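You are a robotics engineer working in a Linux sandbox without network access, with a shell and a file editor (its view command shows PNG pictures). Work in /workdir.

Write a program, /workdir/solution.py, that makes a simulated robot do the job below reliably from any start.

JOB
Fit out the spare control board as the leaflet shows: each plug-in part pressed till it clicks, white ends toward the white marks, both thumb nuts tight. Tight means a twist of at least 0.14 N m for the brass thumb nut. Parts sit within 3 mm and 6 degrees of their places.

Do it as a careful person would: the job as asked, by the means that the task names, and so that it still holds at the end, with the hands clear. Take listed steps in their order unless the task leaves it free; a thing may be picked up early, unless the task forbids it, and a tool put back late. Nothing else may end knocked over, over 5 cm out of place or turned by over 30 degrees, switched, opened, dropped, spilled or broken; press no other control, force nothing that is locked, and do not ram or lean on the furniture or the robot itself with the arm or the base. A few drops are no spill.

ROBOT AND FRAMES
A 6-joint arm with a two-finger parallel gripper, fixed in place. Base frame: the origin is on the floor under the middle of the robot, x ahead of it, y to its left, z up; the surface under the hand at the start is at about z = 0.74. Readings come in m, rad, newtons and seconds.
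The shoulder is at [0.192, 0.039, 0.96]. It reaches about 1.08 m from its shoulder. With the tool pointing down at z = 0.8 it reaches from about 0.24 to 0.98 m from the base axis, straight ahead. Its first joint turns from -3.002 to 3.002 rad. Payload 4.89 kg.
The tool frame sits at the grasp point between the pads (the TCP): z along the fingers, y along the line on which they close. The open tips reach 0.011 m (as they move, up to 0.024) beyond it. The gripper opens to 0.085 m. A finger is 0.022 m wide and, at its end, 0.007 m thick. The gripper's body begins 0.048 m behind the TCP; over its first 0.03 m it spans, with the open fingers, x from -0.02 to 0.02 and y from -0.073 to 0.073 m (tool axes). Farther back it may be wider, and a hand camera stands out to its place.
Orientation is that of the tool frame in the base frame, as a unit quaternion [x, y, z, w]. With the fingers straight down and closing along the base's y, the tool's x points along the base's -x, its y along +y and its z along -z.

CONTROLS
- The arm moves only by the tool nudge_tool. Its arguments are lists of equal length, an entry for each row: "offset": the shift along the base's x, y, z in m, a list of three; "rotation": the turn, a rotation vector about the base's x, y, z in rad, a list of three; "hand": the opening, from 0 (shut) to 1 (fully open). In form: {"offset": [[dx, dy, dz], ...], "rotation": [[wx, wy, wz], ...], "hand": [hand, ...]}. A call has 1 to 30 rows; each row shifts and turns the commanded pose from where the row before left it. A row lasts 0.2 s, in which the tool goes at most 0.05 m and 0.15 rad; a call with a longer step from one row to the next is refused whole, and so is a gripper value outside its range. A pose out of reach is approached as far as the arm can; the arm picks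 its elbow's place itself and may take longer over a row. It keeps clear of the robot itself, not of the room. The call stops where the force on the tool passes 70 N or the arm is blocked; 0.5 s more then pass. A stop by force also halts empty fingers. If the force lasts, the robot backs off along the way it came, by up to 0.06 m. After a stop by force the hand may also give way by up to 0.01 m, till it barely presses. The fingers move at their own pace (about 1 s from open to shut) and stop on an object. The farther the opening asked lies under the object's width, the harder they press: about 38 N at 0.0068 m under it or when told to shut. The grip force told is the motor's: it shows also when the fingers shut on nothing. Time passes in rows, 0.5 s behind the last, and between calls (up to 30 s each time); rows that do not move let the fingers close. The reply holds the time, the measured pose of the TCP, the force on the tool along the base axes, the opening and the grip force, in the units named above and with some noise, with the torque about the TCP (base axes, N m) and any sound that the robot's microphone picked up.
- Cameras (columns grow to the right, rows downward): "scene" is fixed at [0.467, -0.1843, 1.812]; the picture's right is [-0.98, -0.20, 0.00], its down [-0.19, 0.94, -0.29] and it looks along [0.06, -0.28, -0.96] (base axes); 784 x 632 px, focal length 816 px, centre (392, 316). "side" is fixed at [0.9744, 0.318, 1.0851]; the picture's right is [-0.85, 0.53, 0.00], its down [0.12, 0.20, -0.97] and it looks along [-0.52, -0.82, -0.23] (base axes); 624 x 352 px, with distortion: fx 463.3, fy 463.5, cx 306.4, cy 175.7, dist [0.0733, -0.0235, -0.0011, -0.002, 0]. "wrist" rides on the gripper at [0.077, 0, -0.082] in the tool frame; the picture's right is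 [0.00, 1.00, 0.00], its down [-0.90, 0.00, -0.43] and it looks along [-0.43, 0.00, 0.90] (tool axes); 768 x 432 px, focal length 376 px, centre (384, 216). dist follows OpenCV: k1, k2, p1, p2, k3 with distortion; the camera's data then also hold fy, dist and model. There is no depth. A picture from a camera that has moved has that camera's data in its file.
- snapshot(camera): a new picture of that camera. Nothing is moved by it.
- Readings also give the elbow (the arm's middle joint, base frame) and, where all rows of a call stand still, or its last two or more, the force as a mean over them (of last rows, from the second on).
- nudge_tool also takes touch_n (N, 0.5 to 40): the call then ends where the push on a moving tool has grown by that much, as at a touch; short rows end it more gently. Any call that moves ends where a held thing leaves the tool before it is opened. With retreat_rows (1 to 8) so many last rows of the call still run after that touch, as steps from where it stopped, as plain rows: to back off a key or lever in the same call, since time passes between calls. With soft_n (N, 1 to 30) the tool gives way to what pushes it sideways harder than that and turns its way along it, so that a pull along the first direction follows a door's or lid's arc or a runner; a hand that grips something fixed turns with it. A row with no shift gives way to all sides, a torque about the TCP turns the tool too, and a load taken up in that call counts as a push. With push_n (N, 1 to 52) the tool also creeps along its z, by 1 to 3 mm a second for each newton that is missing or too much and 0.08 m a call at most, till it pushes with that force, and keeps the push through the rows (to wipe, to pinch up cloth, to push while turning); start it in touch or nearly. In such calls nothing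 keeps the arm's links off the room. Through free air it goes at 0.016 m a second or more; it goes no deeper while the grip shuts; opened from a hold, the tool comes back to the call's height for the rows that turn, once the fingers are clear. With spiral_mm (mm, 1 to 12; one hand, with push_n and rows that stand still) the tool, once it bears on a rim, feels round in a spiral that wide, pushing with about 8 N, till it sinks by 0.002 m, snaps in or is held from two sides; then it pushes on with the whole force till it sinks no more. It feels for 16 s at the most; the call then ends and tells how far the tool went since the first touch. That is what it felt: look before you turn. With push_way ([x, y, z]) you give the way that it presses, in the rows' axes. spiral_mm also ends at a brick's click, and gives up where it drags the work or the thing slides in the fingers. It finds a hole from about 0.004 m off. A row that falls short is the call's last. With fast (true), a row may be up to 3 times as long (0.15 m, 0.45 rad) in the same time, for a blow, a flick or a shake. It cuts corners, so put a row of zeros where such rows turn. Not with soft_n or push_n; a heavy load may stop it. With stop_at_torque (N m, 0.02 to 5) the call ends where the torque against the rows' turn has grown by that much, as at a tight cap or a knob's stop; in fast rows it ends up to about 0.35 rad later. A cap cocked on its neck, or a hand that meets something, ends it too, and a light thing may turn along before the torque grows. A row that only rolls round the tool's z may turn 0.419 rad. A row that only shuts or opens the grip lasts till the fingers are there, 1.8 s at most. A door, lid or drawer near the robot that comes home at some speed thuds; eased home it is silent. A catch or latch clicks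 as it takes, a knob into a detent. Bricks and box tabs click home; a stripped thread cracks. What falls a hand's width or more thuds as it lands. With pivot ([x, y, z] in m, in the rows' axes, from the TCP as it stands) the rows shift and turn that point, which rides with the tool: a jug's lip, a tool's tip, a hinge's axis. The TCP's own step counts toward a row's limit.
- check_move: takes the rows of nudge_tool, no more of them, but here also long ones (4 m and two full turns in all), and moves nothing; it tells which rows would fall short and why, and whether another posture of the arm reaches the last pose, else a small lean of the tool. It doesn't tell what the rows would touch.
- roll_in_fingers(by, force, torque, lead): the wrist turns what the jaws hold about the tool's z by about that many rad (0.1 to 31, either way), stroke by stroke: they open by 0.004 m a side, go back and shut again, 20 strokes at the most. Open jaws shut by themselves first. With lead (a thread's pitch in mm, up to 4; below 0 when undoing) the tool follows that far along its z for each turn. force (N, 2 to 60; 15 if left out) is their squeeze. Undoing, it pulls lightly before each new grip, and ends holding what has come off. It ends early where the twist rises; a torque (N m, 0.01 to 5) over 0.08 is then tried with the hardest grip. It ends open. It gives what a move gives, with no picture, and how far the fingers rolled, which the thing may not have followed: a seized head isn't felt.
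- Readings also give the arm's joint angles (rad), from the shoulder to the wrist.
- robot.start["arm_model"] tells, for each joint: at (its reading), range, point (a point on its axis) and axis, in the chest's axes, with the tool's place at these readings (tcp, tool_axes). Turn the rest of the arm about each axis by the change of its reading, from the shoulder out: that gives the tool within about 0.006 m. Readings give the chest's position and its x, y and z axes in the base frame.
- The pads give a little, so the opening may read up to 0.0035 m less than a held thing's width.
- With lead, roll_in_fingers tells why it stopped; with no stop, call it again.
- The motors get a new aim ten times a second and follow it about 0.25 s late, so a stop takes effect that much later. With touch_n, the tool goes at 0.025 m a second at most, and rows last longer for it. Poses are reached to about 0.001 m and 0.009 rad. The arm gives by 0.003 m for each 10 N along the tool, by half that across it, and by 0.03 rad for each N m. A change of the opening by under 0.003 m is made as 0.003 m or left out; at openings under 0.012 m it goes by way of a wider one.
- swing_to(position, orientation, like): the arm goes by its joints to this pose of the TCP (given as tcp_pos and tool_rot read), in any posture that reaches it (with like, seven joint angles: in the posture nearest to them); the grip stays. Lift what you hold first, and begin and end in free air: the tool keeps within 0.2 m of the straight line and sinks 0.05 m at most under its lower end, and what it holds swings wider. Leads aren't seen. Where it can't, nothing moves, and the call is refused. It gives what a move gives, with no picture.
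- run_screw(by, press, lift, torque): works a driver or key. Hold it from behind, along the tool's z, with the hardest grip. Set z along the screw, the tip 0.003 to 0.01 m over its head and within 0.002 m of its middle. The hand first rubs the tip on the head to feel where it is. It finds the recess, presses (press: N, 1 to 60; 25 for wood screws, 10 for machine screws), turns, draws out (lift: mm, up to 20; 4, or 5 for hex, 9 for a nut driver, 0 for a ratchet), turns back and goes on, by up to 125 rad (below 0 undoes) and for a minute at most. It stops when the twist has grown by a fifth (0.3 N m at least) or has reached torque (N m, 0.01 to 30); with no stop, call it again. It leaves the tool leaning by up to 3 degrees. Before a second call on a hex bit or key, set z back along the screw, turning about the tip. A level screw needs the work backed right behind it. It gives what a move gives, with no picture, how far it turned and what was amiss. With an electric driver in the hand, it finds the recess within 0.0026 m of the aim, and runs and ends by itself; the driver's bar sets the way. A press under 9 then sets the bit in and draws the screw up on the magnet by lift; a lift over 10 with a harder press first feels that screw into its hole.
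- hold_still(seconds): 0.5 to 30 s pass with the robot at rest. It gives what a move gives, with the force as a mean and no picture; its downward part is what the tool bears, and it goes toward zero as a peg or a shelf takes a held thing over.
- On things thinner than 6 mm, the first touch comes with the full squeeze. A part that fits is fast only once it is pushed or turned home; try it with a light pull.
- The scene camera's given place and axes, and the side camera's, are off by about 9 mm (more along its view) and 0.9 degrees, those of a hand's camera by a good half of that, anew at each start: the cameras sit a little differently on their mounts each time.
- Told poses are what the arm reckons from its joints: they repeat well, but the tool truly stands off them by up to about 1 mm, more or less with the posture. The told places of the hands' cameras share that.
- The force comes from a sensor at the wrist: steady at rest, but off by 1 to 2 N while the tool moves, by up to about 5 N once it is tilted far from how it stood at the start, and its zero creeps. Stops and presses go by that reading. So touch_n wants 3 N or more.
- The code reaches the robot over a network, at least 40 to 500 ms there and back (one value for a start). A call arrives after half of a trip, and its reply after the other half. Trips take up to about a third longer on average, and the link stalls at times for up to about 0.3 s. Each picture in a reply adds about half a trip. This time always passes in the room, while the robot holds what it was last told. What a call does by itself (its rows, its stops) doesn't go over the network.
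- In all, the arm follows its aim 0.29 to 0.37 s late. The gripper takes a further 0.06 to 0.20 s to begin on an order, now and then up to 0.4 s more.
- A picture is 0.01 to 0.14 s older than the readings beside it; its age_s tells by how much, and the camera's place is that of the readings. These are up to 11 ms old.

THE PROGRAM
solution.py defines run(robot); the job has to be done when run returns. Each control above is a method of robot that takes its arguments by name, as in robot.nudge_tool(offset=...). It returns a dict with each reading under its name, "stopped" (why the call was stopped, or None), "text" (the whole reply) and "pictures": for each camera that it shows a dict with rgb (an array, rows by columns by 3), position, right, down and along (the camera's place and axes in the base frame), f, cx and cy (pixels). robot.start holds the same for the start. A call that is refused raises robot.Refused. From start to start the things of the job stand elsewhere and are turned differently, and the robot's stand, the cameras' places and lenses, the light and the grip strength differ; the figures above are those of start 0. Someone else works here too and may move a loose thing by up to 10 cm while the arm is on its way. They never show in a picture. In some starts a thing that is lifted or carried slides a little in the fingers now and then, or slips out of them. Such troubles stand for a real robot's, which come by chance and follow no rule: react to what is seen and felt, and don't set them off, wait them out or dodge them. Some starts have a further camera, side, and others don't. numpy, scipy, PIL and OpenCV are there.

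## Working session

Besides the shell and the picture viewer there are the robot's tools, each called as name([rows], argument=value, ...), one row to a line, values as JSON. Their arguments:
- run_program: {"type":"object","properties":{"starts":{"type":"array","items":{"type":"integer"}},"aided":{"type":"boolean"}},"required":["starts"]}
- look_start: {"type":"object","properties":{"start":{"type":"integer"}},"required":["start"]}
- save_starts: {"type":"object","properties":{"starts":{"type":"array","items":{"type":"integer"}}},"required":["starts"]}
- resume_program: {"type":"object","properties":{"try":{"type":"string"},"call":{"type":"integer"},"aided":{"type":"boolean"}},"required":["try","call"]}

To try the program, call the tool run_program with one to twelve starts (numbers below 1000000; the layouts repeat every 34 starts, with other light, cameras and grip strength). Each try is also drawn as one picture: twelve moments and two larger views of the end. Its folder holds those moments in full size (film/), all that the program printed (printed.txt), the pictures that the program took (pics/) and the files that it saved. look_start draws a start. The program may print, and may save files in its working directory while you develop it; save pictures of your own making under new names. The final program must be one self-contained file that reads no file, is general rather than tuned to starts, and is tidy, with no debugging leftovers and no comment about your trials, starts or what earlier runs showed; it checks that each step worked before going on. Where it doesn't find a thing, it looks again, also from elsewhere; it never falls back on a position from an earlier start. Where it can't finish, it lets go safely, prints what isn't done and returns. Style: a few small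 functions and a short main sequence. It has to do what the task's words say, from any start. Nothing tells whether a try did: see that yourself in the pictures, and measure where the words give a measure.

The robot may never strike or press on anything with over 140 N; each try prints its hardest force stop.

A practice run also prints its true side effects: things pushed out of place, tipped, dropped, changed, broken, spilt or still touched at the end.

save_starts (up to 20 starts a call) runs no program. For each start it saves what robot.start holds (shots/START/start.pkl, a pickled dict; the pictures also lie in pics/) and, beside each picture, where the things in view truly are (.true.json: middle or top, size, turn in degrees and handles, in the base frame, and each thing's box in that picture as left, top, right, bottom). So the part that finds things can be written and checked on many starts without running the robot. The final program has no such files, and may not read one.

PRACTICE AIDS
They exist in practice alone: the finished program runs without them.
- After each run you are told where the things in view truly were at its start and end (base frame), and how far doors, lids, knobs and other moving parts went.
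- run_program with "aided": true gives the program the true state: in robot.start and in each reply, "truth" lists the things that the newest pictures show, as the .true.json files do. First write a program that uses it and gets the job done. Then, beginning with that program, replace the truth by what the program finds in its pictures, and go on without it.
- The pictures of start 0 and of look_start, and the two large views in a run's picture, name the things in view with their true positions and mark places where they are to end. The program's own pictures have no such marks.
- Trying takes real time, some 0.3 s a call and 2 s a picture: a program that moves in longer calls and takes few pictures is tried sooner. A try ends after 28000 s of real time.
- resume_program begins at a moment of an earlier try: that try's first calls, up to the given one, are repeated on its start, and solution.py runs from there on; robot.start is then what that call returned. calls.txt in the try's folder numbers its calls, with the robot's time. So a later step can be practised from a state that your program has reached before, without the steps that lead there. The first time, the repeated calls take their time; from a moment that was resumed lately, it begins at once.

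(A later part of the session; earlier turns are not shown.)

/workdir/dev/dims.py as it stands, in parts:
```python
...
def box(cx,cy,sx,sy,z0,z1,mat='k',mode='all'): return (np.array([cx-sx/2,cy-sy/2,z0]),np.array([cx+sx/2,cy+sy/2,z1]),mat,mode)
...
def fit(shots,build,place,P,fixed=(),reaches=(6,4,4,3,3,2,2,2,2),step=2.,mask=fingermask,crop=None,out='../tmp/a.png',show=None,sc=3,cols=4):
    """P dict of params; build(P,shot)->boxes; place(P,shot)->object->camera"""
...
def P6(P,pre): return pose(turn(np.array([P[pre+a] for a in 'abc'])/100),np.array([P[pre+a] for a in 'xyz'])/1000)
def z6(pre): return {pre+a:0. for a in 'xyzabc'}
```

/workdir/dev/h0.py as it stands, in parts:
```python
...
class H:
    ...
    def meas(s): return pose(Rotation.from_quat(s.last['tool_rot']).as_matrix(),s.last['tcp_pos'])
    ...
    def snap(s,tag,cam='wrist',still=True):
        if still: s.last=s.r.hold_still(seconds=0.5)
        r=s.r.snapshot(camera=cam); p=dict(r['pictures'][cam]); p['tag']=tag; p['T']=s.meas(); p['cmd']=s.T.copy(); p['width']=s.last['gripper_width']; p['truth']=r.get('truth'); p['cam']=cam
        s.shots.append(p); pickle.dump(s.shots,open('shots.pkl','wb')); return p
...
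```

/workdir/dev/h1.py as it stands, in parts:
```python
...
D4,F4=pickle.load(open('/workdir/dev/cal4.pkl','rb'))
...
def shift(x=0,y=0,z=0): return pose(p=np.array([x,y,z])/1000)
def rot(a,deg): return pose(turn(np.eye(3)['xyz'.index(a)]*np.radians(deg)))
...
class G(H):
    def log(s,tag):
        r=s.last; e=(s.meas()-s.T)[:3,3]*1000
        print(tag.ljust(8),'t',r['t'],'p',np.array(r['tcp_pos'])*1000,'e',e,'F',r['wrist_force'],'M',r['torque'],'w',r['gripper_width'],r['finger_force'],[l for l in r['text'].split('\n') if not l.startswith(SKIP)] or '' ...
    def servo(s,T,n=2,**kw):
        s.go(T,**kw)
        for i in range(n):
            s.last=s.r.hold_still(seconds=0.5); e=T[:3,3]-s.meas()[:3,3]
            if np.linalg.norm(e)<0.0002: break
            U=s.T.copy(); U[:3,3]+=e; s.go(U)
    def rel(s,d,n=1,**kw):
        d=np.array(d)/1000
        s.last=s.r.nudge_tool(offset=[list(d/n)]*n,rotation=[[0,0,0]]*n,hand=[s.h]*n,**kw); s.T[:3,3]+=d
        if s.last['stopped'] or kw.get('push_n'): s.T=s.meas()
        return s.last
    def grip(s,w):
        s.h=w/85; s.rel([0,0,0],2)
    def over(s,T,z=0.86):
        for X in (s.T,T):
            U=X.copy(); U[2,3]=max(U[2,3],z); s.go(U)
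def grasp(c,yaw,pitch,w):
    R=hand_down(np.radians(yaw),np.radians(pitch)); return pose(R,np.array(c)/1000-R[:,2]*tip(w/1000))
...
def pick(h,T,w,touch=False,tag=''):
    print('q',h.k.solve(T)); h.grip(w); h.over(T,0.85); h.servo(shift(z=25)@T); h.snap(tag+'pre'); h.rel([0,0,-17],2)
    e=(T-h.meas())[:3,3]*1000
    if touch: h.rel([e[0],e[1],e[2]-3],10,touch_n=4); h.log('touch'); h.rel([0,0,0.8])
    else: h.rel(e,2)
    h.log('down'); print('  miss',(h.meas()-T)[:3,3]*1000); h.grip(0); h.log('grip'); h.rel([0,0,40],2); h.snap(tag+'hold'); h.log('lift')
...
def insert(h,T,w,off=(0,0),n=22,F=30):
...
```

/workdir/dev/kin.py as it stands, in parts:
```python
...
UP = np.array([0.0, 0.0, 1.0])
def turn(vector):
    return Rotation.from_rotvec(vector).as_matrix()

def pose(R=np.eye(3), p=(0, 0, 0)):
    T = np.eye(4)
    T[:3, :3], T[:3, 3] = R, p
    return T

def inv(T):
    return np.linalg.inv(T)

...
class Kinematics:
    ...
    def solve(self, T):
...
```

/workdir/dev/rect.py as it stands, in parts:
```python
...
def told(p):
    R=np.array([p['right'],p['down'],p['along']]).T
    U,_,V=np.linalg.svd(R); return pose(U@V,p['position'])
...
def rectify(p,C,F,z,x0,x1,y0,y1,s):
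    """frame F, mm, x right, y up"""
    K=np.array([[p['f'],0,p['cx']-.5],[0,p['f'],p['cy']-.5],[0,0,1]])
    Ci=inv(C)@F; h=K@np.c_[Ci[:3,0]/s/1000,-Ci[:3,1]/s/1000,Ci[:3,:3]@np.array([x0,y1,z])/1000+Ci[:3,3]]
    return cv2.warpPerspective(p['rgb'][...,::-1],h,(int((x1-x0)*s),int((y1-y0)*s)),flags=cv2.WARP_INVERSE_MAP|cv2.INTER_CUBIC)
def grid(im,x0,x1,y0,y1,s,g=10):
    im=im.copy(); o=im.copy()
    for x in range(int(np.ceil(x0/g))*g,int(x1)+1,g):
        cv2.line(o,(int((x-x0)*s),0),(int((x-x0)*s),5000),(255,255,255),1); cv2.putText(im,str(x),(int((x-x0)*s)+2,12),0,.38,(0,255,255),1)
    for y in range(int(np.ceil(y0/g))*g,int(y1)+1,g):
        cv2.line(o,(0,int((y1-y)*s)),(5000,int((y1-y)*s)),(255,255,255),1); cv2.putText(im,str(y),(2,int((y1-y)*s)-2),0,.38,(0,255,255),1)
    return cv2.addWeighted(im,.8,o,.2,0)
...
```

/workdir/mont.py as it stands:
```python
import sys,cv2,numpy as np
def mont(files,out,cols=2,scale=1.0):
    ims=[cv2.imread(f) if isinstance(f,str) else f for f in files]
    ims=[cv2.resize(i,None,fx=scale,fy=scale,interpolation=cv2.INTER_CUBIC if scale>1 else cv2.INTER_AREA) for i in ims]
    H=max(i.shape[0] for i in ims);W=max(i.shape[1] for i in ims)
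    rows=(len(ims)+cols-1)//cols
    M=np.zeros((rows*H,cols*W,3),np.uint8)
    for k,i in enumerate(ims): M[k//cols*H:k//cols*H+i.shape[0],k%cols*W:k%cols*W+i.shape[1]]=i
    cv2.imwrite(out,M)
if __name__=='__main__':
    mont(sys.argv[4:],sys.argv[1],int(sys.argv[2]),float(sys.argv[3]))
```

View /workdir/tmp/a.png

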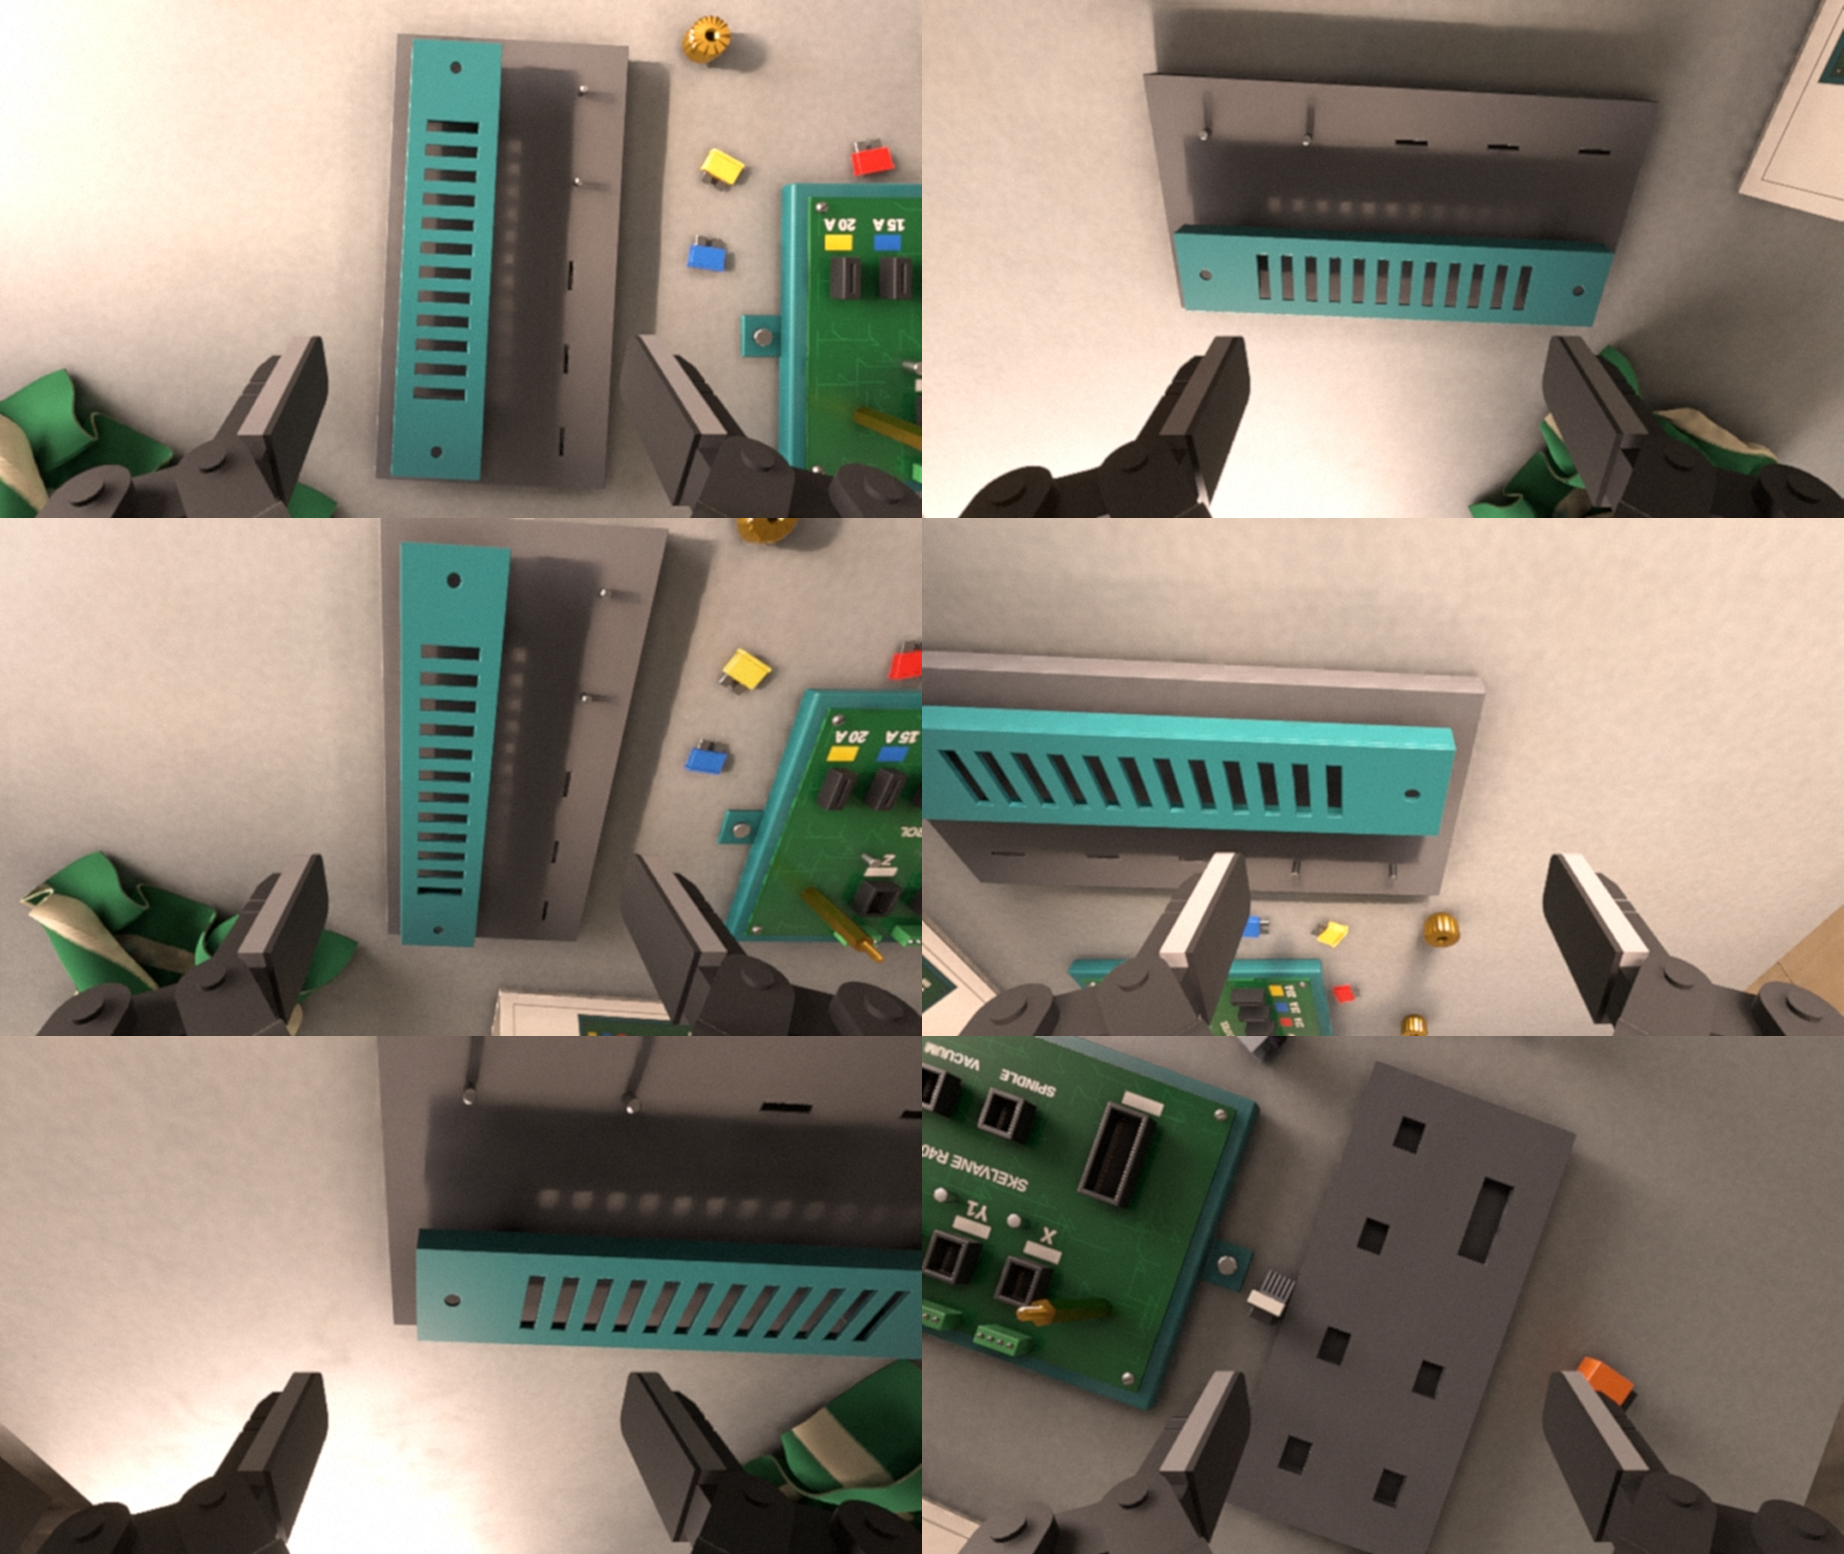

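```bash
cd /workdir/dev; cat > fit3.py <<'E'
from dims import *
from rect import rectify,grid
S=pickle.load(open('/workdir/runs/006_start4/shots.pkl','rb')); D,F=pickle.load(open('cal4.pkl','rb'))
def run(sh,F,build,P,out,**kw):
    sh=[dict(p,i=i) for i,p in enumerate(sh)]
    P=dict(P,**z6('o'))
    def place(P,p): return inv(told(p)@D@P6({**z6('v'),**{'v'+a:P.get(f"v{p['i']}{a}",0) for a in 'xy'}},'v'))@F@P6(P,'o')
    P=fit(sh,build,place,P,fixed=[k for k in P if k[0]!='o'],reaches=(6,4,3),out=out,**kw)
    P=fit(sh,build,place,P,reaches=(4,3,3,3,2,2,2,2),out=out,**kw); print((F@P6(P,'o'))[:3]); return F@P6(P,'o')
def hood(P,p):
    g=lambda s:[P[k] for k in s.split()]
    return [box(0,0,*g('l w'),0,13)]+[box((i-5.5)*P['pitch'],0,*g('sw sl'),13,13,'k','hole') for i in range(12)]
sh=[p for p in S if p['tag']=='hood']
H=run(sh,pose(turn(UP*np.radians(-3)),[0.564,0.017,0.761]),hood,dict(l=216,w=44,pitch=12,sw=5.5,sl=26),'../tmp/b.png',sc=1,step=3,cols=2,show=[0,5])
pickle.dump(H,open('hood4.pkl','wb'))
T=[]
for p in sh[:6]:
    for x in (-95,95):
        B=(x-15,x+15,-15,15,10); T.append(grid(rectify(p,told(p)@D,H,13,*B),*B,g=5))
N=[p for p in S if p['tag']=='nut']
for p in N[:6]:
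    B=(-15,15,-15,15,10); T.append(grid(rectify(p,told(p)@D,pose(p=[0.452,0.307,0.74]),14,*B),*B,g=5))
mont(T,'../tmp/a.png',6)
E
python fit3.py
```

```text
med 0.305 ox=0.38, oy=-0.39, oz=0.08, oa=-0.53(±0.2), ob=0.05, oc=0.52
med 0.229 l=215.74, w=43.91, pitch=11.99, sw=5.93, sl=25.95, ox=0.38, oy=-0.40, oz=0.08, oa=-0.59(±0.2), ob=-0.00, oc=0.52
[[ 0.9989  0.0472  0.0003  0.5644]
 [-0.0472  0.9989  0.0059  0.0166]
 [-0.     -0.0059  1.      0.7611]]
```

View /workdir/tmp/a.png

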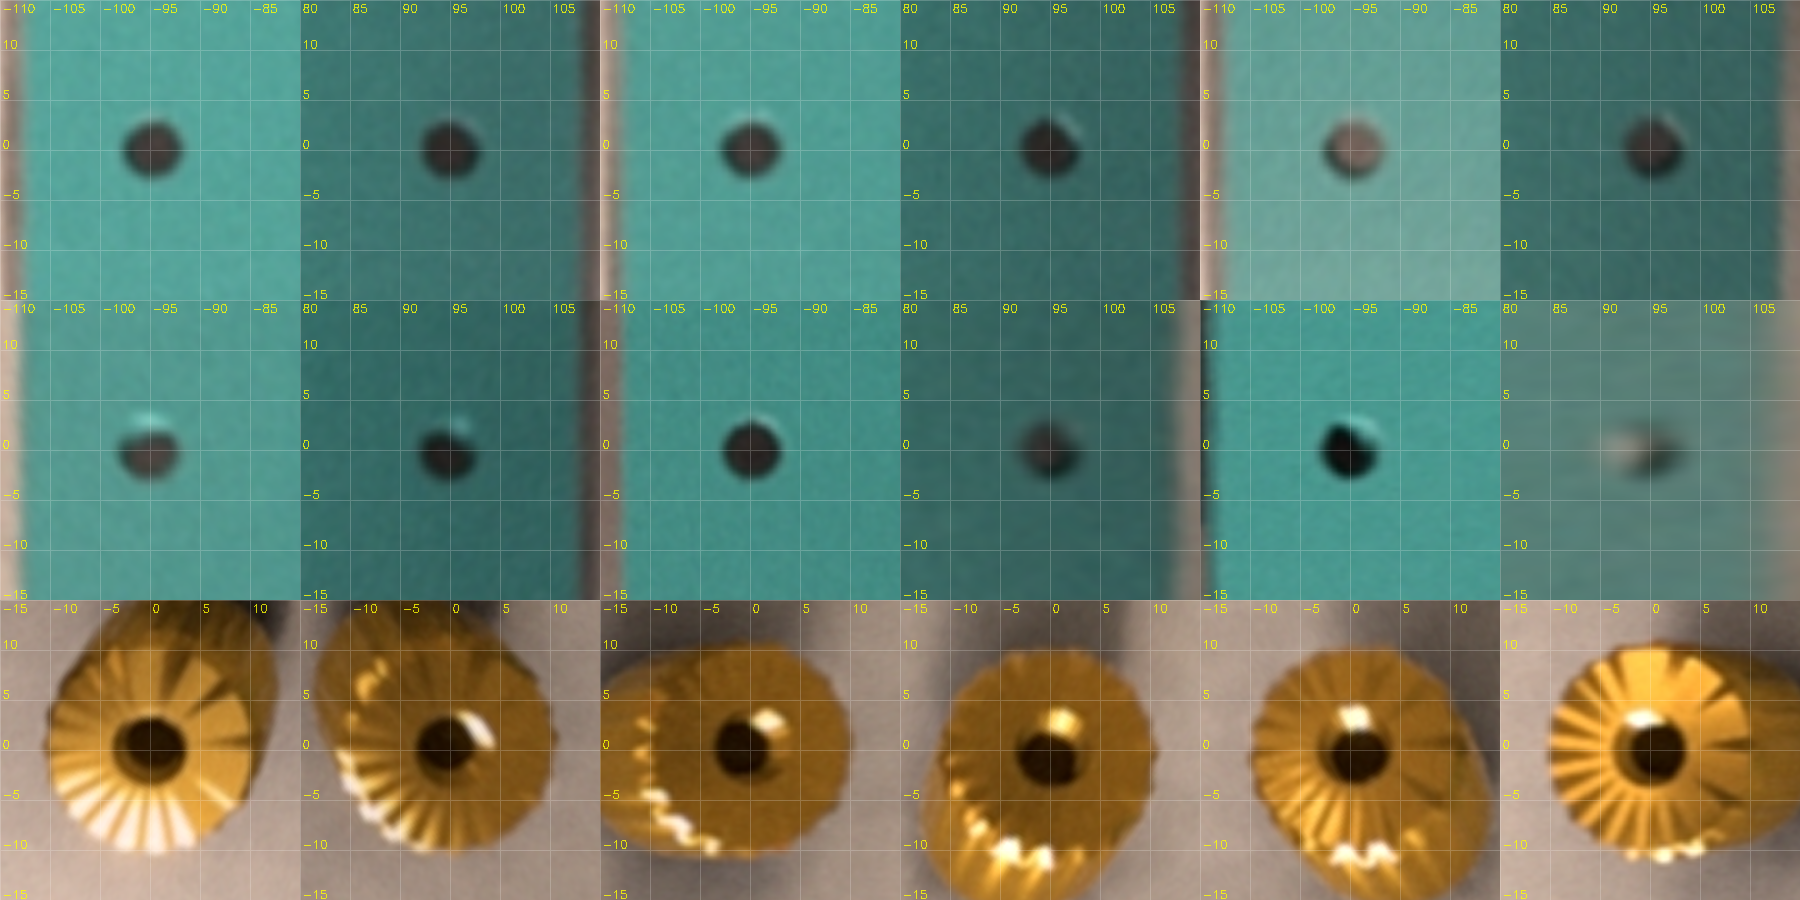

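```bash
cd /workdir; cat > solution.py <<'E'
import sys; sys.path.insert(0,'/workdir/dev')
from h1 import *
def run(robot):
    h=G(robot)
    print(robot.start['pictures']['side']['position'],robot.start['pictures']['side']['along'])
    Hd=pickle.load(open('/workdir/dev/hood4.pkl','rb'))
    Hd=pose(turn(UP*np.arctan2(Hd[1,0],Hd[0,0])),Hd[:3,3])
    g=grasp([0,0,1],0,0,44)
    pick(h,Hd@g,58,tag='h')
    T=F4@shift(0,42,53.6-11)@g
    print('q',h.k.solve(T)); h.over(T,0.87); h.servo(shift(z=22)@T); h.snap('hover'); h.snap('hover','side')
    for z in (18,15,13):
        e=(T-h.meas())[:3,3]*1000; h.rel([e[0],e[1],e[2]+z],2); print('  miss',(h.meas()-T)[:3,3]*1000)
    h.rel([0,0,-18],18,touch_n=4); h.log('hoodin'); print('  miss',(h.meas()-T)[:3,3]*1000); h.snap('in'); h.snap('in','side')
    h.grip(56); h.rel([0,0,40],3); h.snap('done')
    for (x,y),px,off in (((0.452,0.307),-95,0),((0.443,0.158),95,1.5)):
        g=grasp([0,0,4],0,0,22)
        pick(h,pose(p=[x,y,0.74])@g,34,tag='n')
        T=F4@shift(px+off,42,55.6)@rot('z',90)@g
        h.over(T,0.87); h.servo(shift(z=18)@T); h.snap('hover'); h.snap('hover','side')
        for z in (14,11):
            e=(T-h.meas())[:3,3]*1000; h.rel([e[0],e[1],e[2]+z],2); print('  miss',(h.meas()-T)[:3,3]*1000)
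        h.rel([0,0,-14],14,touch_n=4); h.log('nutin'); print('  miss',(h.meas()-T)[:3,3]*1000); h.snap('in')
        for i in range(4):
            h.last=robot.roll_in_fingers(by=25,force=30,torque=0.25,lead=0.8); h.log('roll'); print('  miss',(h.meas()-T)[:3,3]*1000,h.last['stopped'],h.last['joint angles']); h.T=h.meas(); h.snap('roll')
            if h.last['stopped']: break
        h.grip(36); h.rel([0,0,40],3); h.snap('done'); h.snap('done','side')
E
```

```text
(no output)
```

run_program(starts=[4], aided=true)

```text
start 4: the program ran to its end; ended at 508 s after 139 calls; force stops 0; side effects: none; picture: runs/009_start4/film.png
truly, at the start (base frame, m): vented hood middle [0.564, 0.017, 0.767], turned -3.0 degrees; stepper driver middle [0.43, 0.39, 0.748], turned -67.0 degrees; stepper driver middle [0.615, 0.516, 0.751], turned 84.0 degrees; stepper driver middle [0.483, 0.462, 0.748], turned 152.0 degrees; stepper driver middle [0.79, 0.508, 0.748], turned -1.0 degrees; processor module middle [0.407, 0.593, 0.748], turned -93.0 degrees; orange relay middle [0.601, 0.697, 0.748], turned 75.0 degrees; orange relay middle [0.364, 0.399, 0.748], turned -132.0 degrees; red fuse middle [0.505, 0.256, 0.742], turned -169.0 degrees; blue fuse middle [0.56, 0.164, 0.742], turned 171.0 degrees; yellow fuse middle [0.514, 0.17, 0.742], turned -29.0 degrees; brass thumb nut middle [0.452, 0.307, 0.747], turned -75.0 degrees; brass thumb nut middle [0.443, 0.158, 0.747], turned -61.0 degrees; fuse and hood holder middle [0.566, 0.046, 0.756], turned -93.0 degrees; bar towel middle [0.743, -0.162, 0.76], its own corners [[0.703, -0.045, 0.741], [0.785, -0.121, 0.741], [0.737, -0.251, 0.741], [0.626, -0.198, 0.743]], 27% lying open; control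 board leaflet middle [0.863, 0.256, 0.873], turned -95.0 degrees
truly, at the end (base frame, m): vented hood middle [0.649, 0.34, 0.789], turned -90.0 degrees; stepper driver middle [0.43, 0.39, 0.748], turned -67.0 degrees; stepper driver middle [0.615, 0.516, 0.751], turned 84.0 degrees; stepper driver middle [0.483, 0.462, 0.748], turned 152.0 degrees; stepper driver middle [0.79, 0.508, 0.748], turned -1.0 degrees; processor module middle [0.407, 0.593, 0.748], turned -93.0 degrees; orange relay middle [0.601, 0.697, 0.748], turned 75.0 degrees; orange relay middle [0.364, 0.399, 0.748], turned -132.0 degrees; red fuse middle [0.505, 0.256, 0.742], turned -169.0 degrees; blue fuse middle [0.56, 0.164, 0.742], turned 171.0 degrees; yellow fuse middle [0.514, 0.17, 0.742], turned -29.0 degrees; brass thumb nut middle [0.649, 0.435, 0.803], turned -107.0 degrees; brass thumb nut middle [0.649, 0.245, 0.803], turned 128.0 degrees; control board leaflet middle [0.863, 0.256, 0.873], turned -95.0 degrees; fuse and hood holder middle [0.566, 0.046, 0.756], turned -93.0 degrees; module holder middle [0.602, 0.58, 0.747], turned -90.0 degrees
0.01]
roll     t 265.8 p [648.5 435.3 825.8] e [ 0.  -0.1  0. ] F [0.0, 0.6, -0.7] M [-0.12, -0.01, -0.01] w 0.0324 0.1 ['mean force: [-0.11, 0.53, -0.61]', 'fingers rolled: 0.0', 'strokes: 2', 'stopped: the twist at the wrist rose to the torque asked for']
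  miss [-0.71  0.37  1.42] the twist at the wrist rose to the torque asked for [0.456, 0.733, 0.0, 1.4, 2.15, 1.576, 0.017]
q [0.06 0.3  2.4  2.71 1.57 0.06]
down     t 287.3 p [443.4 158.1 768.7] e [ 0.2  -0.7  -0.35] F [-0.3, 0.3, 0.2] M [-0.06, -0.05, -0.01] w 0.0335 0.1 
  miss [0.4  0.1  0.46]
grip     t 289.1 p [443.4 158.1 768.7] e [ 0.2  -0.7  -0.35] F [-0.3, 0.2, 0.2] M [-0.05, -0.05, -0.02] w 0.0219 37.6 ['mean force: [-0.25, 0.14, 0.15]']
lift     t 291.5 p [442.7 158.8 808.5] e [-0.5   0.   -0.55] F [-0.2, 0.1, -1.0] M [-0.03, -0.05, -0.02] w 0.0219 38.0 ['mean force: [-0.22, 0.1, -0.96]']
  miss [-0.05 -0.93 14.33]
  miss [ 0.15  0.57 10.53]
nutin    t 307.7 p [649.6 245.  830.4] e [0. 0. 0.] F [0.2, 0.9, -1.2] M [0.12, -0.01, -0.02] w 0.0219 37.8 ["stopped in row 7: the force on the tool changed by as much as was asked; the commanded pose now lies on the row's line, as far along as the tool got"]
  miss [0.45 1.57 6.53]
roll     t 374.8 p [648.7 244.1 831. ] e [-0.9 -0.9  0.6] F [-0.2, 0.1, -0.7] M [-0.02, -0.02, -0.01] w 0.0327 0.1 ['mean force: [-0.16, 0.38, -0.55]', 'fingers rolled: 18.151', 'strokes: 7']
  miss [-0.45  0.67  7.13] None [0.188, 0.548, 0.0, 1.714, 2.264, 1.587, 2.625]
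roll     t 439.5 p [648.3 244.8 829.9] e [-0.4  0.7 -1.1] F [-0.1, 0.4, -1.0] M [-0.07, -0.03, -0.01] w 0.0327 0.0 ['mean force: [-0.14, 0.49, -0.75]', 'fingers rolled: 15.708', 'strokes: 6']
  miss [-0.85  1.37  6.03] None [0.183, 0.552, 0.0, 1.707, 2.25, 1.573, 2.613]
roll     t 487.2 p [648.7 245.7 830.1] e [0.4 0.9 0.2] F [0.1, 0.4, -0.6] M [-0.08, 0.0, -0.01] w 0.0335 0.1 ['mean force: [0.04, 0.41, -0.52]', 'fingers rolled: 6.65', 'strokes: 5', 'stopped: the twist at the wrist rose to the torque asked for']
  miss [-0.45  2.27  6.23] the twist at the wrist rose to the torque asked for [0.188, 0.555, 0.0, 1.702, 2.244, 1.583, 0.34]
roll     t 501.1 p [648.6 245.6 830.3] e [-0.1 -0.1  0.2] F [0.0, 0.2, -0.1] M [-0.04, -0.01, -0.01] w 0.0324 0.0 ['mean force: [0.06, 0.49, -0.15]', 'fingers rolled: 0.0', 'strokes: 2', 'stopped: the twist at the wrist rose to the torque asked for']
  miss [-0.55  2.17  6.43] the twist at the wrist rose to the torque asked for [0.187, 0.553, 0.0, 1.702, 2.244, 1.581, 0.394]
```

```bash
cd /workdir; cut -c1-330 runs/009_start4/printed.txt | head -32; python - <<'E'
import pickle,sys,numpy as np
from mont import mont
S=pickle.load(open('runs/009_start4/shots.pkl','rb'))
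print([(i,p['tag'],p['cam']) for i,p in enumerate(S)])
for p in S:
    print(p['tag'],[(t['name'][:5],t['centre'],t['yaw'],t['tilt']) for t in (p['truth'] if isinstance(p['truth'],list) else p['truth']['things']) if t['name'][:5] in('vente','brass') and t['centre'][2]>0.77])
W=[p for p in S if p['cam']=='wrist']
mont([p['rgb'][:,134:634,::-1].copy() for p in W[:12]],'tmp/b.png',4,0.95)
E
```

```text
[ 0.01 -0.31  1.09] [ 0.64  0.73 -0.25]
q [-0.24  0.4   2.14  2.55  1.57 -0.19]
down     t 14.2 p [563.8  16.2 783.4] e [-0.02 -0.14 -0.25] F [0.1, 0.1, 0.0] M [-0.03, 0.0, 0.0] w 0.0583 0.1 
  miss [-0.56 -0.38 -0.76]
grip     t 16.0 p [563.8  16.2 783.7] e [-0.02 -0.14  0.05] F [0.1, 0.1, -0.1] M [-0.06, -0.02, 0.0] w 0.044 37.1 ['mean force: [-0.04, 0.11, 0.04]']
lift     t 18.4 p [563.7  15.9 824. ] e [-0.12 -0.44  0.35] F [-0.4, 0.2, -1.2] M [-0.05, -0.05, -0.01] w 0.044 36.9 ['mean force: [-0.24, 0.25, -1.15]']
q [0.32 0.66 1.59 2.25 1.57 1.9 ]
  miss [-0.58  0.42 17.82]
  miss [-0.08 -0.28 14.52]
  miss [-0.08 -0.38 13.32]
hoodin   t 39.1 p [649.1 339.8 806. ] e [0. 0. 0.] F [-0.4, 0.1, 0.0] M [-0.01, -0.05, 0.0] w 0.044 36.7 ["stopped in row 17: the force on the tool changed by as much as was asked; the commanded pose now lies on the row's line, as far along as the tool got"]
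  miss [-0.08 -0.18  0.02]
q [0.39 0.43 2.17 2.6  1.57 0.39]
down     t 61.7 p [452.3 307.1 767.9] e [ 1.    0.5  -0.55] F [0.2, -0.1, -0.4] M [-0.01, 0.04, 0.0] w 0.0343 0.0 
  miss [ 0.3   0.1  -0.34]
grip     t 63.3 p [452.4 307.1 767.9] e [ 1.1   0.5  -0.55] F [0.1, -0.1, -0.1] M [0.0, 0.05, 0.0] w 0.0213 37.6 ['mean force: [0.03, -0.12, -0.1]']
lift     t 65.7 p [451.9 306.9 808. ] e [ 0.6   0.3  -0.45] F [0.3, 0.2, -1.1] M [-0.05, 0.04, 0.0] w 0.0213 37.9 ['mean force: [0.12, 0.25, -1.19]']
  miss [ 0.29 -0.53 14.22]
  miss [-0.11  0.67 11.12]
nutin    t 82.4 p [648.9 435.2 828.6] e [0. 0. 0.] F [-0.1, -0.1, -0.1] M [-0.05, 0.03, -0.01] w 0.0213 37.8 ["stopped in row 8: the force on the tool changed by as much as was asked; the commanded pose now lies on the row's line, as far along as the tool got"]
  miss [-0.31  0.27  4.22]
roll     t 149.0 p [648.2 435.2 827.2] e [-0.7  0.  -1.4] F [-0.4, -0.1, -0.3] M [-0.01, -0.07, -0.01] w 0.0324 0.1 ['mean force: [-0.23, 0.11, -0.6]', 'fingers rolled: 17.977', 'strokes: 7']
  miss [-1.01  0.27  2.82] None [0.456, 0.731, 0.0, 1.398, 2.143, 1.578, 2.723]
roll     t 213.4 p [647.9 434.7 825.9] e [-0.3 -0.5 -1.3] F [0.0, 0.3, -0.1] M [-0.05, 0.0, -0.01] w 0.0324 0.0 ['mean force: [-0.29, 0.39, -0.29]', 'fingers rolled: 15.708', 'strokes: 6']
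  miss [-1.31 -0.23  1.52] None [0.456, 0.733, 0.0, 1.4, 2.145, 1.58, 2.716]
roll     t 251.7 p [648.5 435.4 825.8] e [ 0.6  0.7 -0.1] F [-0.3, 0.4, -0.2] M [-0.09, -0.04, -0.02] w 0.0324 0.0 ['mean force: [-0.38, 0.43, -0.28]', 'fingers rolled: 4.398', 'strokes: 4', 'stopped: the twist at the wrist rose to the torque asked for']
  miss [-0.71  0.47  1.42] the twist at the wrist rose to the torque asked for [0.456, 0.735, 0.0, 1.4, 2.15, 1.576, -0.01]
roll     t 265.8 p [648.5 435.3 825.8] e [ 0.  -0.1  0. ] F [0.0, 0.6, -0.7] M [-0.12, -0.01, -0.01] w 0.0324 0.1 ['mean force: [-0.11, 0.53, -0.61]', 'fingers rolled: 0.0', 'strokes: 2', 'stopped: the twist at the wrist rose to the torque asked for']
  miss [-0.71  0.37  1.42] the twist at the wrist rose to the torque asked for [0.456, 0.733, 0.0, 1.4, 2.15, 1.576, 0.017]
q [0.06 0.3  2.4  2.71 1.57 0.06]
down     t 287.3 p [443.4 158.1 768.7] e [ 0.2  -0.7  -0.35] F [-0.3, 0.3, 0.2] M [-0.06, -0.05, -0.01] w 0.0335 0.1 
  miss [0.4  0.1  0.46]
[(0, 'hpre', 'wrist'), (1, 'hhold', 'wrist'), (2, 'hover', 'wrist'), (3, 'hover', 'side'), (4, 'in', 'wrist'), (5, 'in', 'side'), (6, 'done', 'wrist'), (7, 'npre', 'wrist'), (8, 'nhold', 'wrist'), (9, 'hover', 'wrist'), (10, 'hover', 'side'), (11, 'in', 'wrist'), (12, 'roll', 'wrist'), (13, 'roll', 'wrist'), (14, 'roll', 'wrist'), (15, 'roll', 'wrist'), (16, 'done', 'wrist'), (17, 'done', 'side'), (18, 'npre', 'wrist'), (19, 'nhold', 'wrist'), (20, 'hover', 'wrist'), (21, 'hover', 'side'), (22, 'in', 'wrist'), (23, 'roll', 'wrist'), (24, 'roll', 'wrist'), (25, 'roll', 'wrist'), (26, 'roll', 'wrist'), (27, 'done', 'wrist'), (28, 'done', 'side')]
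hpre []
hhold [('vente', [0.564, 0.016, 0.808], -3.0, 0)]
hover [('vente', [0.649, 0.339, 0.812], -90.0, 0)]
hover [('vente', [0.649, 0.339, 0.812], -90.0, 0)]
in [('vente', [0.649, 0.34, 0.79], -90.0, 0)]
in [('vente', [0.649, 0.34, 0.79], -90.0, 0)]
done [('vente', [0.649, 0.34, 0.789], -90.0, 0)]
npre [('vente', [0.649, 0.34, 0.789], -90.0, 0)]
nhold [('vente', [0.649, 0.34, 0.789], -90.0, 0), ('brass', [0.451, 0.307, 0.787], -75.0, 0)]
hover [('vente', [0.649, 0.34, 0.789], -90.0, 0), ('brass', [0.648, 0.435, 0.821], -75.0, 0)]
hover [('vente', [0.649, 0.34, 0.789], -90.0, 0), ('brass', [0.648, 0.435, 0.821], -75.0, 0)]
in [('vente', [0.649, 0.34, 0.789], -90.0, 0), ('brass', [0.649, 0.435, 0.808], -75.0, 0)]
roll [('vente', [0.649, 0.34, 0.789], -90.0, 0), ('brass', [0.649, 0.435, 0.805], -25.0, 0)]
roll [('vente', [0.649, 0.34, 0.789], -90.0, 0), ('brass', [0.649, 0.435, 0.803], 156.0, 0)]
roll [('vente', [0.649, 0.34, 0.789], -90.0, 0), ('brass', [0.649, 0.435, 0.803], -106.0, 0)]
roll [('vente', [0.649, 0.34, 0.789], -90.0, 0), ('brass', [0.649, 0.435, 0.803], -107.0, 0)]
done [('vente', [0.649, 0.34, 0.789], -90.0, 0), ('brass', [0.649, 0.435, 0.803], -107.0, 0)]
done [('vente', [0.649, 0.34, 0.789], -90.0, 0), ('brass', [0.649, 0.435, 0.803], -107.0, 0)]
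npre [('vente', [0.649, 0.34, 0.789], -90.0, 0), ('brass', [0.649, 0.435, 0.803], -107.0, 0)]
nhold [('vente', [0.649, 0.34, 0.789], -90.0, 0), ('brass', [0.649, 0.435, 0.803], -107.0, 0), ('brass', [0.442, 0.159, 0.787], -61.0, 0)]
hover [('vente', [0.649, 0.34, 0.789], -90.0, 0), ('brass', [0.649, 0.435, 0.803], -107.0, 0), ('brass', [0.649, 0.244, 0.82], -61.0, 0)]
hover [('vente', [0.649, 0.34, 0.789], -90.0, 0), ('brass', [0.649, 0.435, 0.803], -107.0, 0), ('brass', [0.649, 0.244, 0.82], -61.0, 0)]
in [('vente', [0.649, 0.34, 0.789], -90.0, 0), ('brass', [0.649, 0.435, 0.803], -107.0, 0), ('brass', [0.649, 0.244, 0.81], -61.0, 0)]
roll [('vente', [0.649, 0.34, 0.789], -90.0, 0), ('brass', [0.649, 0.435, 0.803], -107.0, 0), ('brass', [0.649, 0.245, 0.806], -22.0, 0)]
roll [('vente', [0.649, 0.34, 0.789], -90.0, 0), ('brass', [0.649, 0.435, 0.803], -107.0, 0), ('brass', [0.649, 0.245, 0.804], 157.0, 0)]
roll [('vente', [0.649, 0.34, 0.789], -90.0, 0), ('brass', [0.649, 0.435, 0.803], -107.0, 0), ('brass', [0.649, 0.245, 0.803], 129.0, 0)]
roll [('vente', [0.649, 0.34, 0.789], -90.0, 0), ('brass', [0.649, 0.435, 0.803], -107.0, 0), ('brass', [0.649, 0.245, 0.803], 128.0, 0)]
done [('vente', [0.649, 0.34, 0.789], -90.0, 0), ('brass', [0.649, 0.435, 0.803], -107.0, 0), ('brass', [0.649, 0.245, 0.803], 128.0, 0)]
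done [('vente', [0.649, 0.34, 0.789], -90.0, 0), ('brass', [0.649, 0.435, 0.803], -107.0, 0), ('brass', [0.649, 0.245, 0.803], 128.0, 0)]
```

View /workdir/tmp/b.png

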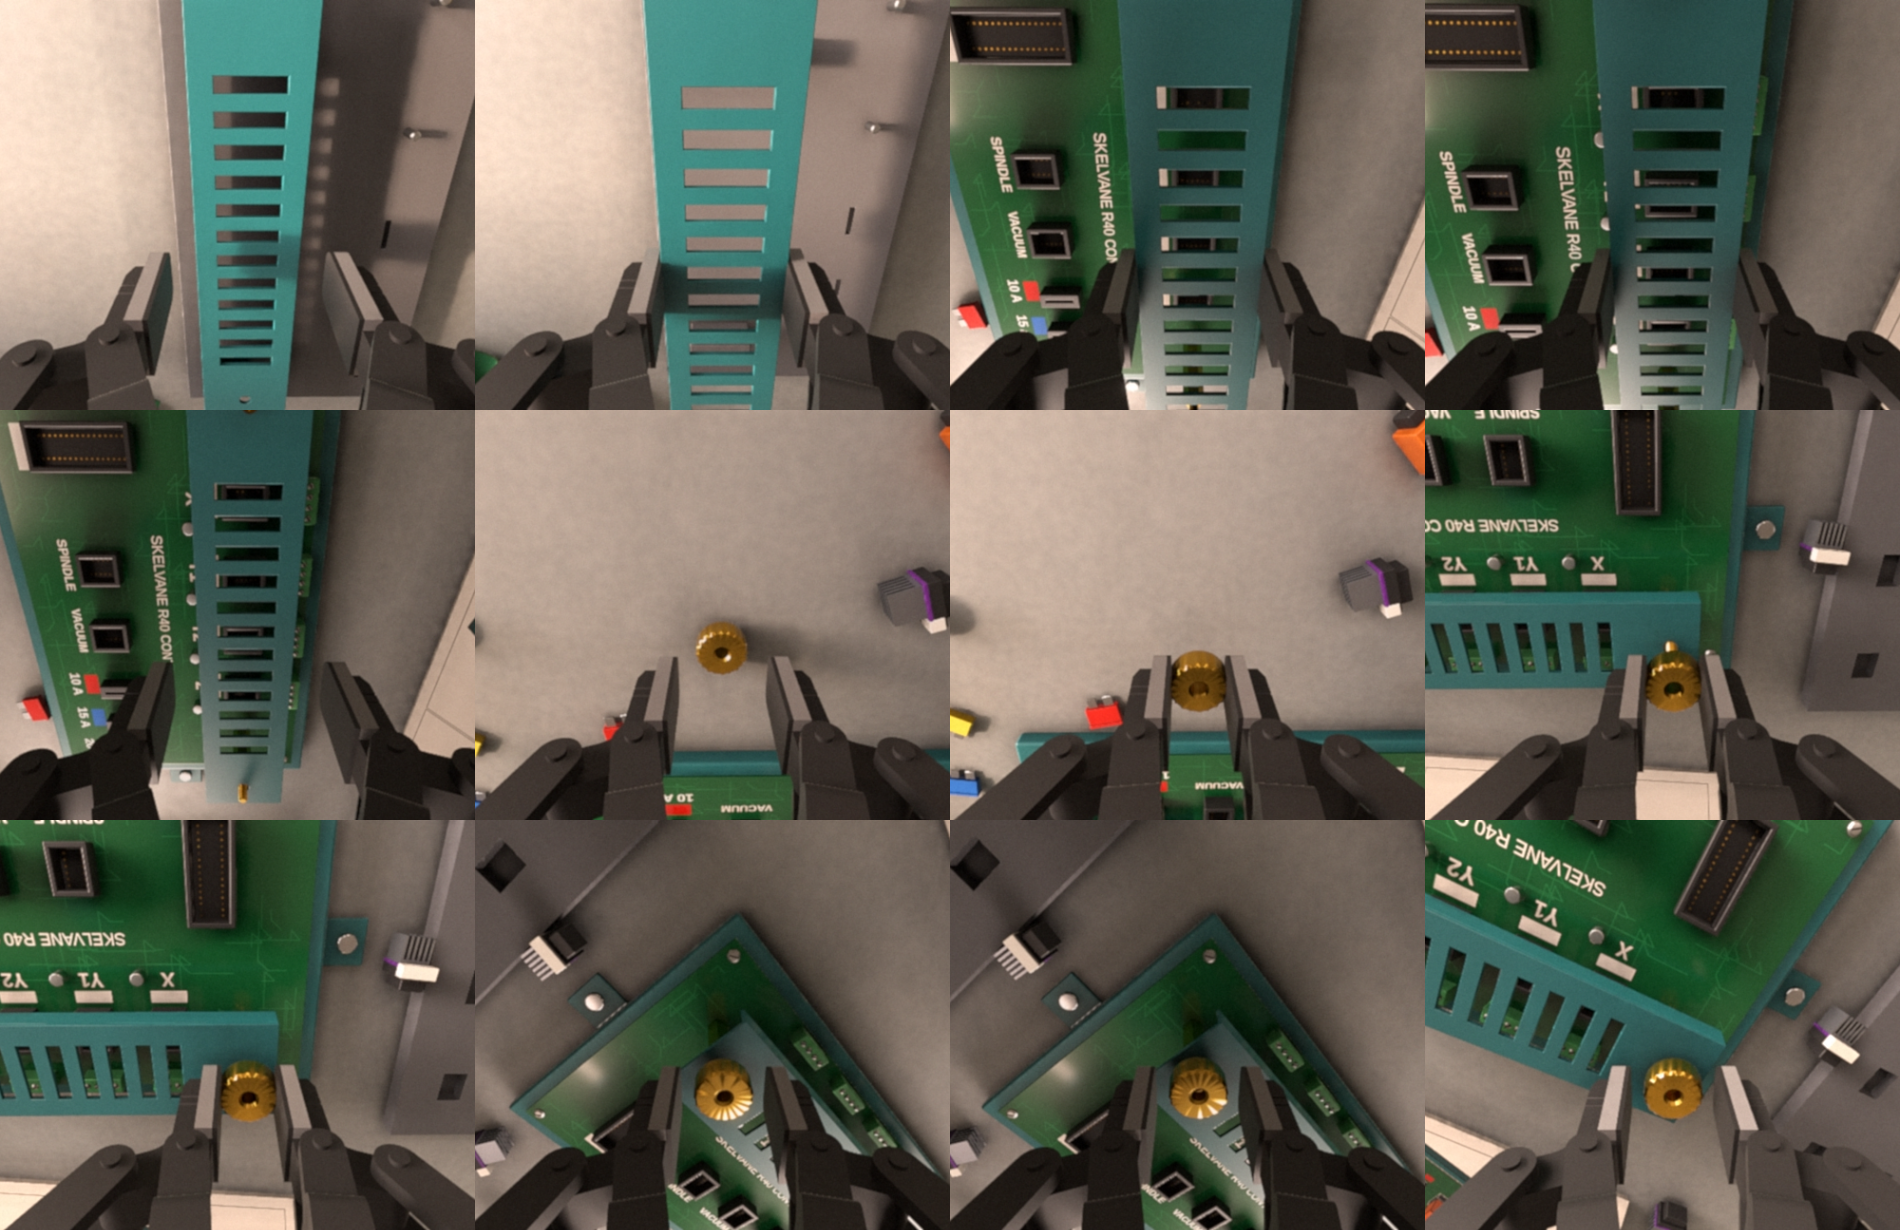

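```bash
cd /workdir/dev; python - <<'E'
import pickle,numpy as np,cv2,sys
from rect import *
sys.path.insert(0,'..'); from mont import mont
for s in range(0,34,3):
    d=pickle.load(open(f'../shots/{s}/start.pkl','rb')); print(s,{k:(v['rgb'].shape,round(v['f'],1),v['cx'],v['cy'],v.get('dist') is not None) for k,v in d['pictures'].items()})
print(d['pictures']['wrist'].keys(), [k for k in d])
S=pickle.load(open('/workdir/runs/006_start4/shots.pkl','rb')); S5=pickle.load(open('/workdir/runs/005_start4/shots.pkl','rb')); D,F=pickle.load(open('cal4.pkl','rb'))
def med(S,Fr,z,B,g=10):
    R=np.array([rectify(p,told(p)@D,Fr,z,*B) for p in S]).astype(np.float32); R[R.sum(-1)==0]=np.nan
    return grid(np.nan_to_num(np.nanmedian(R,0)*1.3).clip(0,255).astype(np.uint8),*B,g=g)
Hm=pose(turn(UP*np.radians(-90)),[0.602,0.58,0.74])
a=med([p for p in S if p['tag']=='holder'][:3],Hm,14,(-70,70,-130,130,3.5))
Hh=pose(turn(UP*np.radians(-92.7)),[0.566,0.046,0.74])
b=med([p for p in S if p['tag']=='hood'][:4],Hh,14,(-70,70,-130,130,3.5))
c=med(S5[:16],F,11.6,(-130,130,-130,130,3.5))
cv2.imwrite('../tmp/a.png',np.hstack([a,b,c]))
E
```

```text
0 {'scene': ((632, 784, 3), 815.9, 392.0, 316.0, False), 'wrist': ((432, 768, 3), 375.7, 384.0, 216.0, False), 'side': ((352, 624, 3), 463.3, 306.4, 175.7, True)}
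3 {'scene': ((632, 784, 3), 607.7, 392.0, 316.0, False), 'wrist': ((432, 768, 3), 375.7, 384.0, 216.0, False), 'side': ((352, 624, 3), 463.3, 306.4, 175.7, True)}
6 {'scene': ((632, 784, 3), 862.7, 392.0, 316.0, False), 'wrist': ((432, 768, 3), 375.7, 384.0, 216.0, False), 'side': ((352, 624, 3), 463.3, 306.4, 175.7, True)}
9 {'scene': ((632, 784, 3), 740.0, 392.0, 316.0, False), 'wrist': ((432, 768, 3), 375.7, 384.0, 216.0, False), 'side': ((352, 624, 3), 463.3, 306.4, 175.7, True)}
12 {'scene': ((632, 784, 3), 767.7, 392.0, 316.0, False), 'wrist': ((432, 768, 3), 375.7, 384.0, 216.0, False), 'side': ((352, 624, 3), 463.3, 306.4, 175.7, True)}
15 {'scene': ((632, 784, 3), 691.1, 392.0, 316.0, False), 'wrist': ((432, 768, 3), 375.7, 384.0, 216.0, False), 'side': ((352, 624, 3), 463.3, 306.4, 175.7, True)}
18 {'scene': ((632, 784, 3), 687.2, 392.0, 316.0, False), 'wrist': ((432, 768, 3), 375.7, 384.0, 216.0, False), 'side': ((352, 624, 3), 463.3, 306.4, 175.7, True)}
21 {'scene': ((632, 784, 3), 608.8, 392.0, 316.0, False), 'wrist': ((432, 768, 3), 375.7, 384.0, 216.0, False), 'side': ((352, 624, 3), 461.3, 306.4, 175.7, True)}
24 {'scene': ((632, 784, 3), 868.2, 392.0, 316.0, False), 'wrist': ((432, 768, 3), 375.7, 384.0, 216.0, False), 'side': ((352, 624, 3), 463.3, 306.4, 175.7, True)}
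27 {'scene': ((632, 784, 3), 709.0, 392.0, 316.0, False), 'wrist': ((432, 768, 3), 375.7, 384.0, 216.0, False), 'side': ((352, 624, 3), 463.3, 306.4, 175.7, True)}
30 {'scene': ((632, 784, 3), 836.8, 392.0, 316.0, False), 'wrist': ((432, 768, 3), 375.7, 384.0, 216.0, False), 'side': ((352, 624, 3), 452.9, 306.4, 175.7, True)}
33 {'scene': ((632, 784, 3), 756.7, 392.0, 316.0, False), 'wrist': ((432, 768, 3), 375.7, 384.0, 216.0, False), 'side': ((352, 624, 3), 463.3, 306.4, 175.7, True)}
dict_keys(['position', 'right', 'down', 'along', 'f', 'cx', 'cy', 'age_s', 'rgb']) ['stopped', 'text', 't', 'tcp_pos', 'tool_rot', 'wrist_force', 'torque', 'gripper_width', 'finger_force', 'joint angles', 'elbow', 'chest position', 'chest axes', 'pictures', 'arm_model']
```

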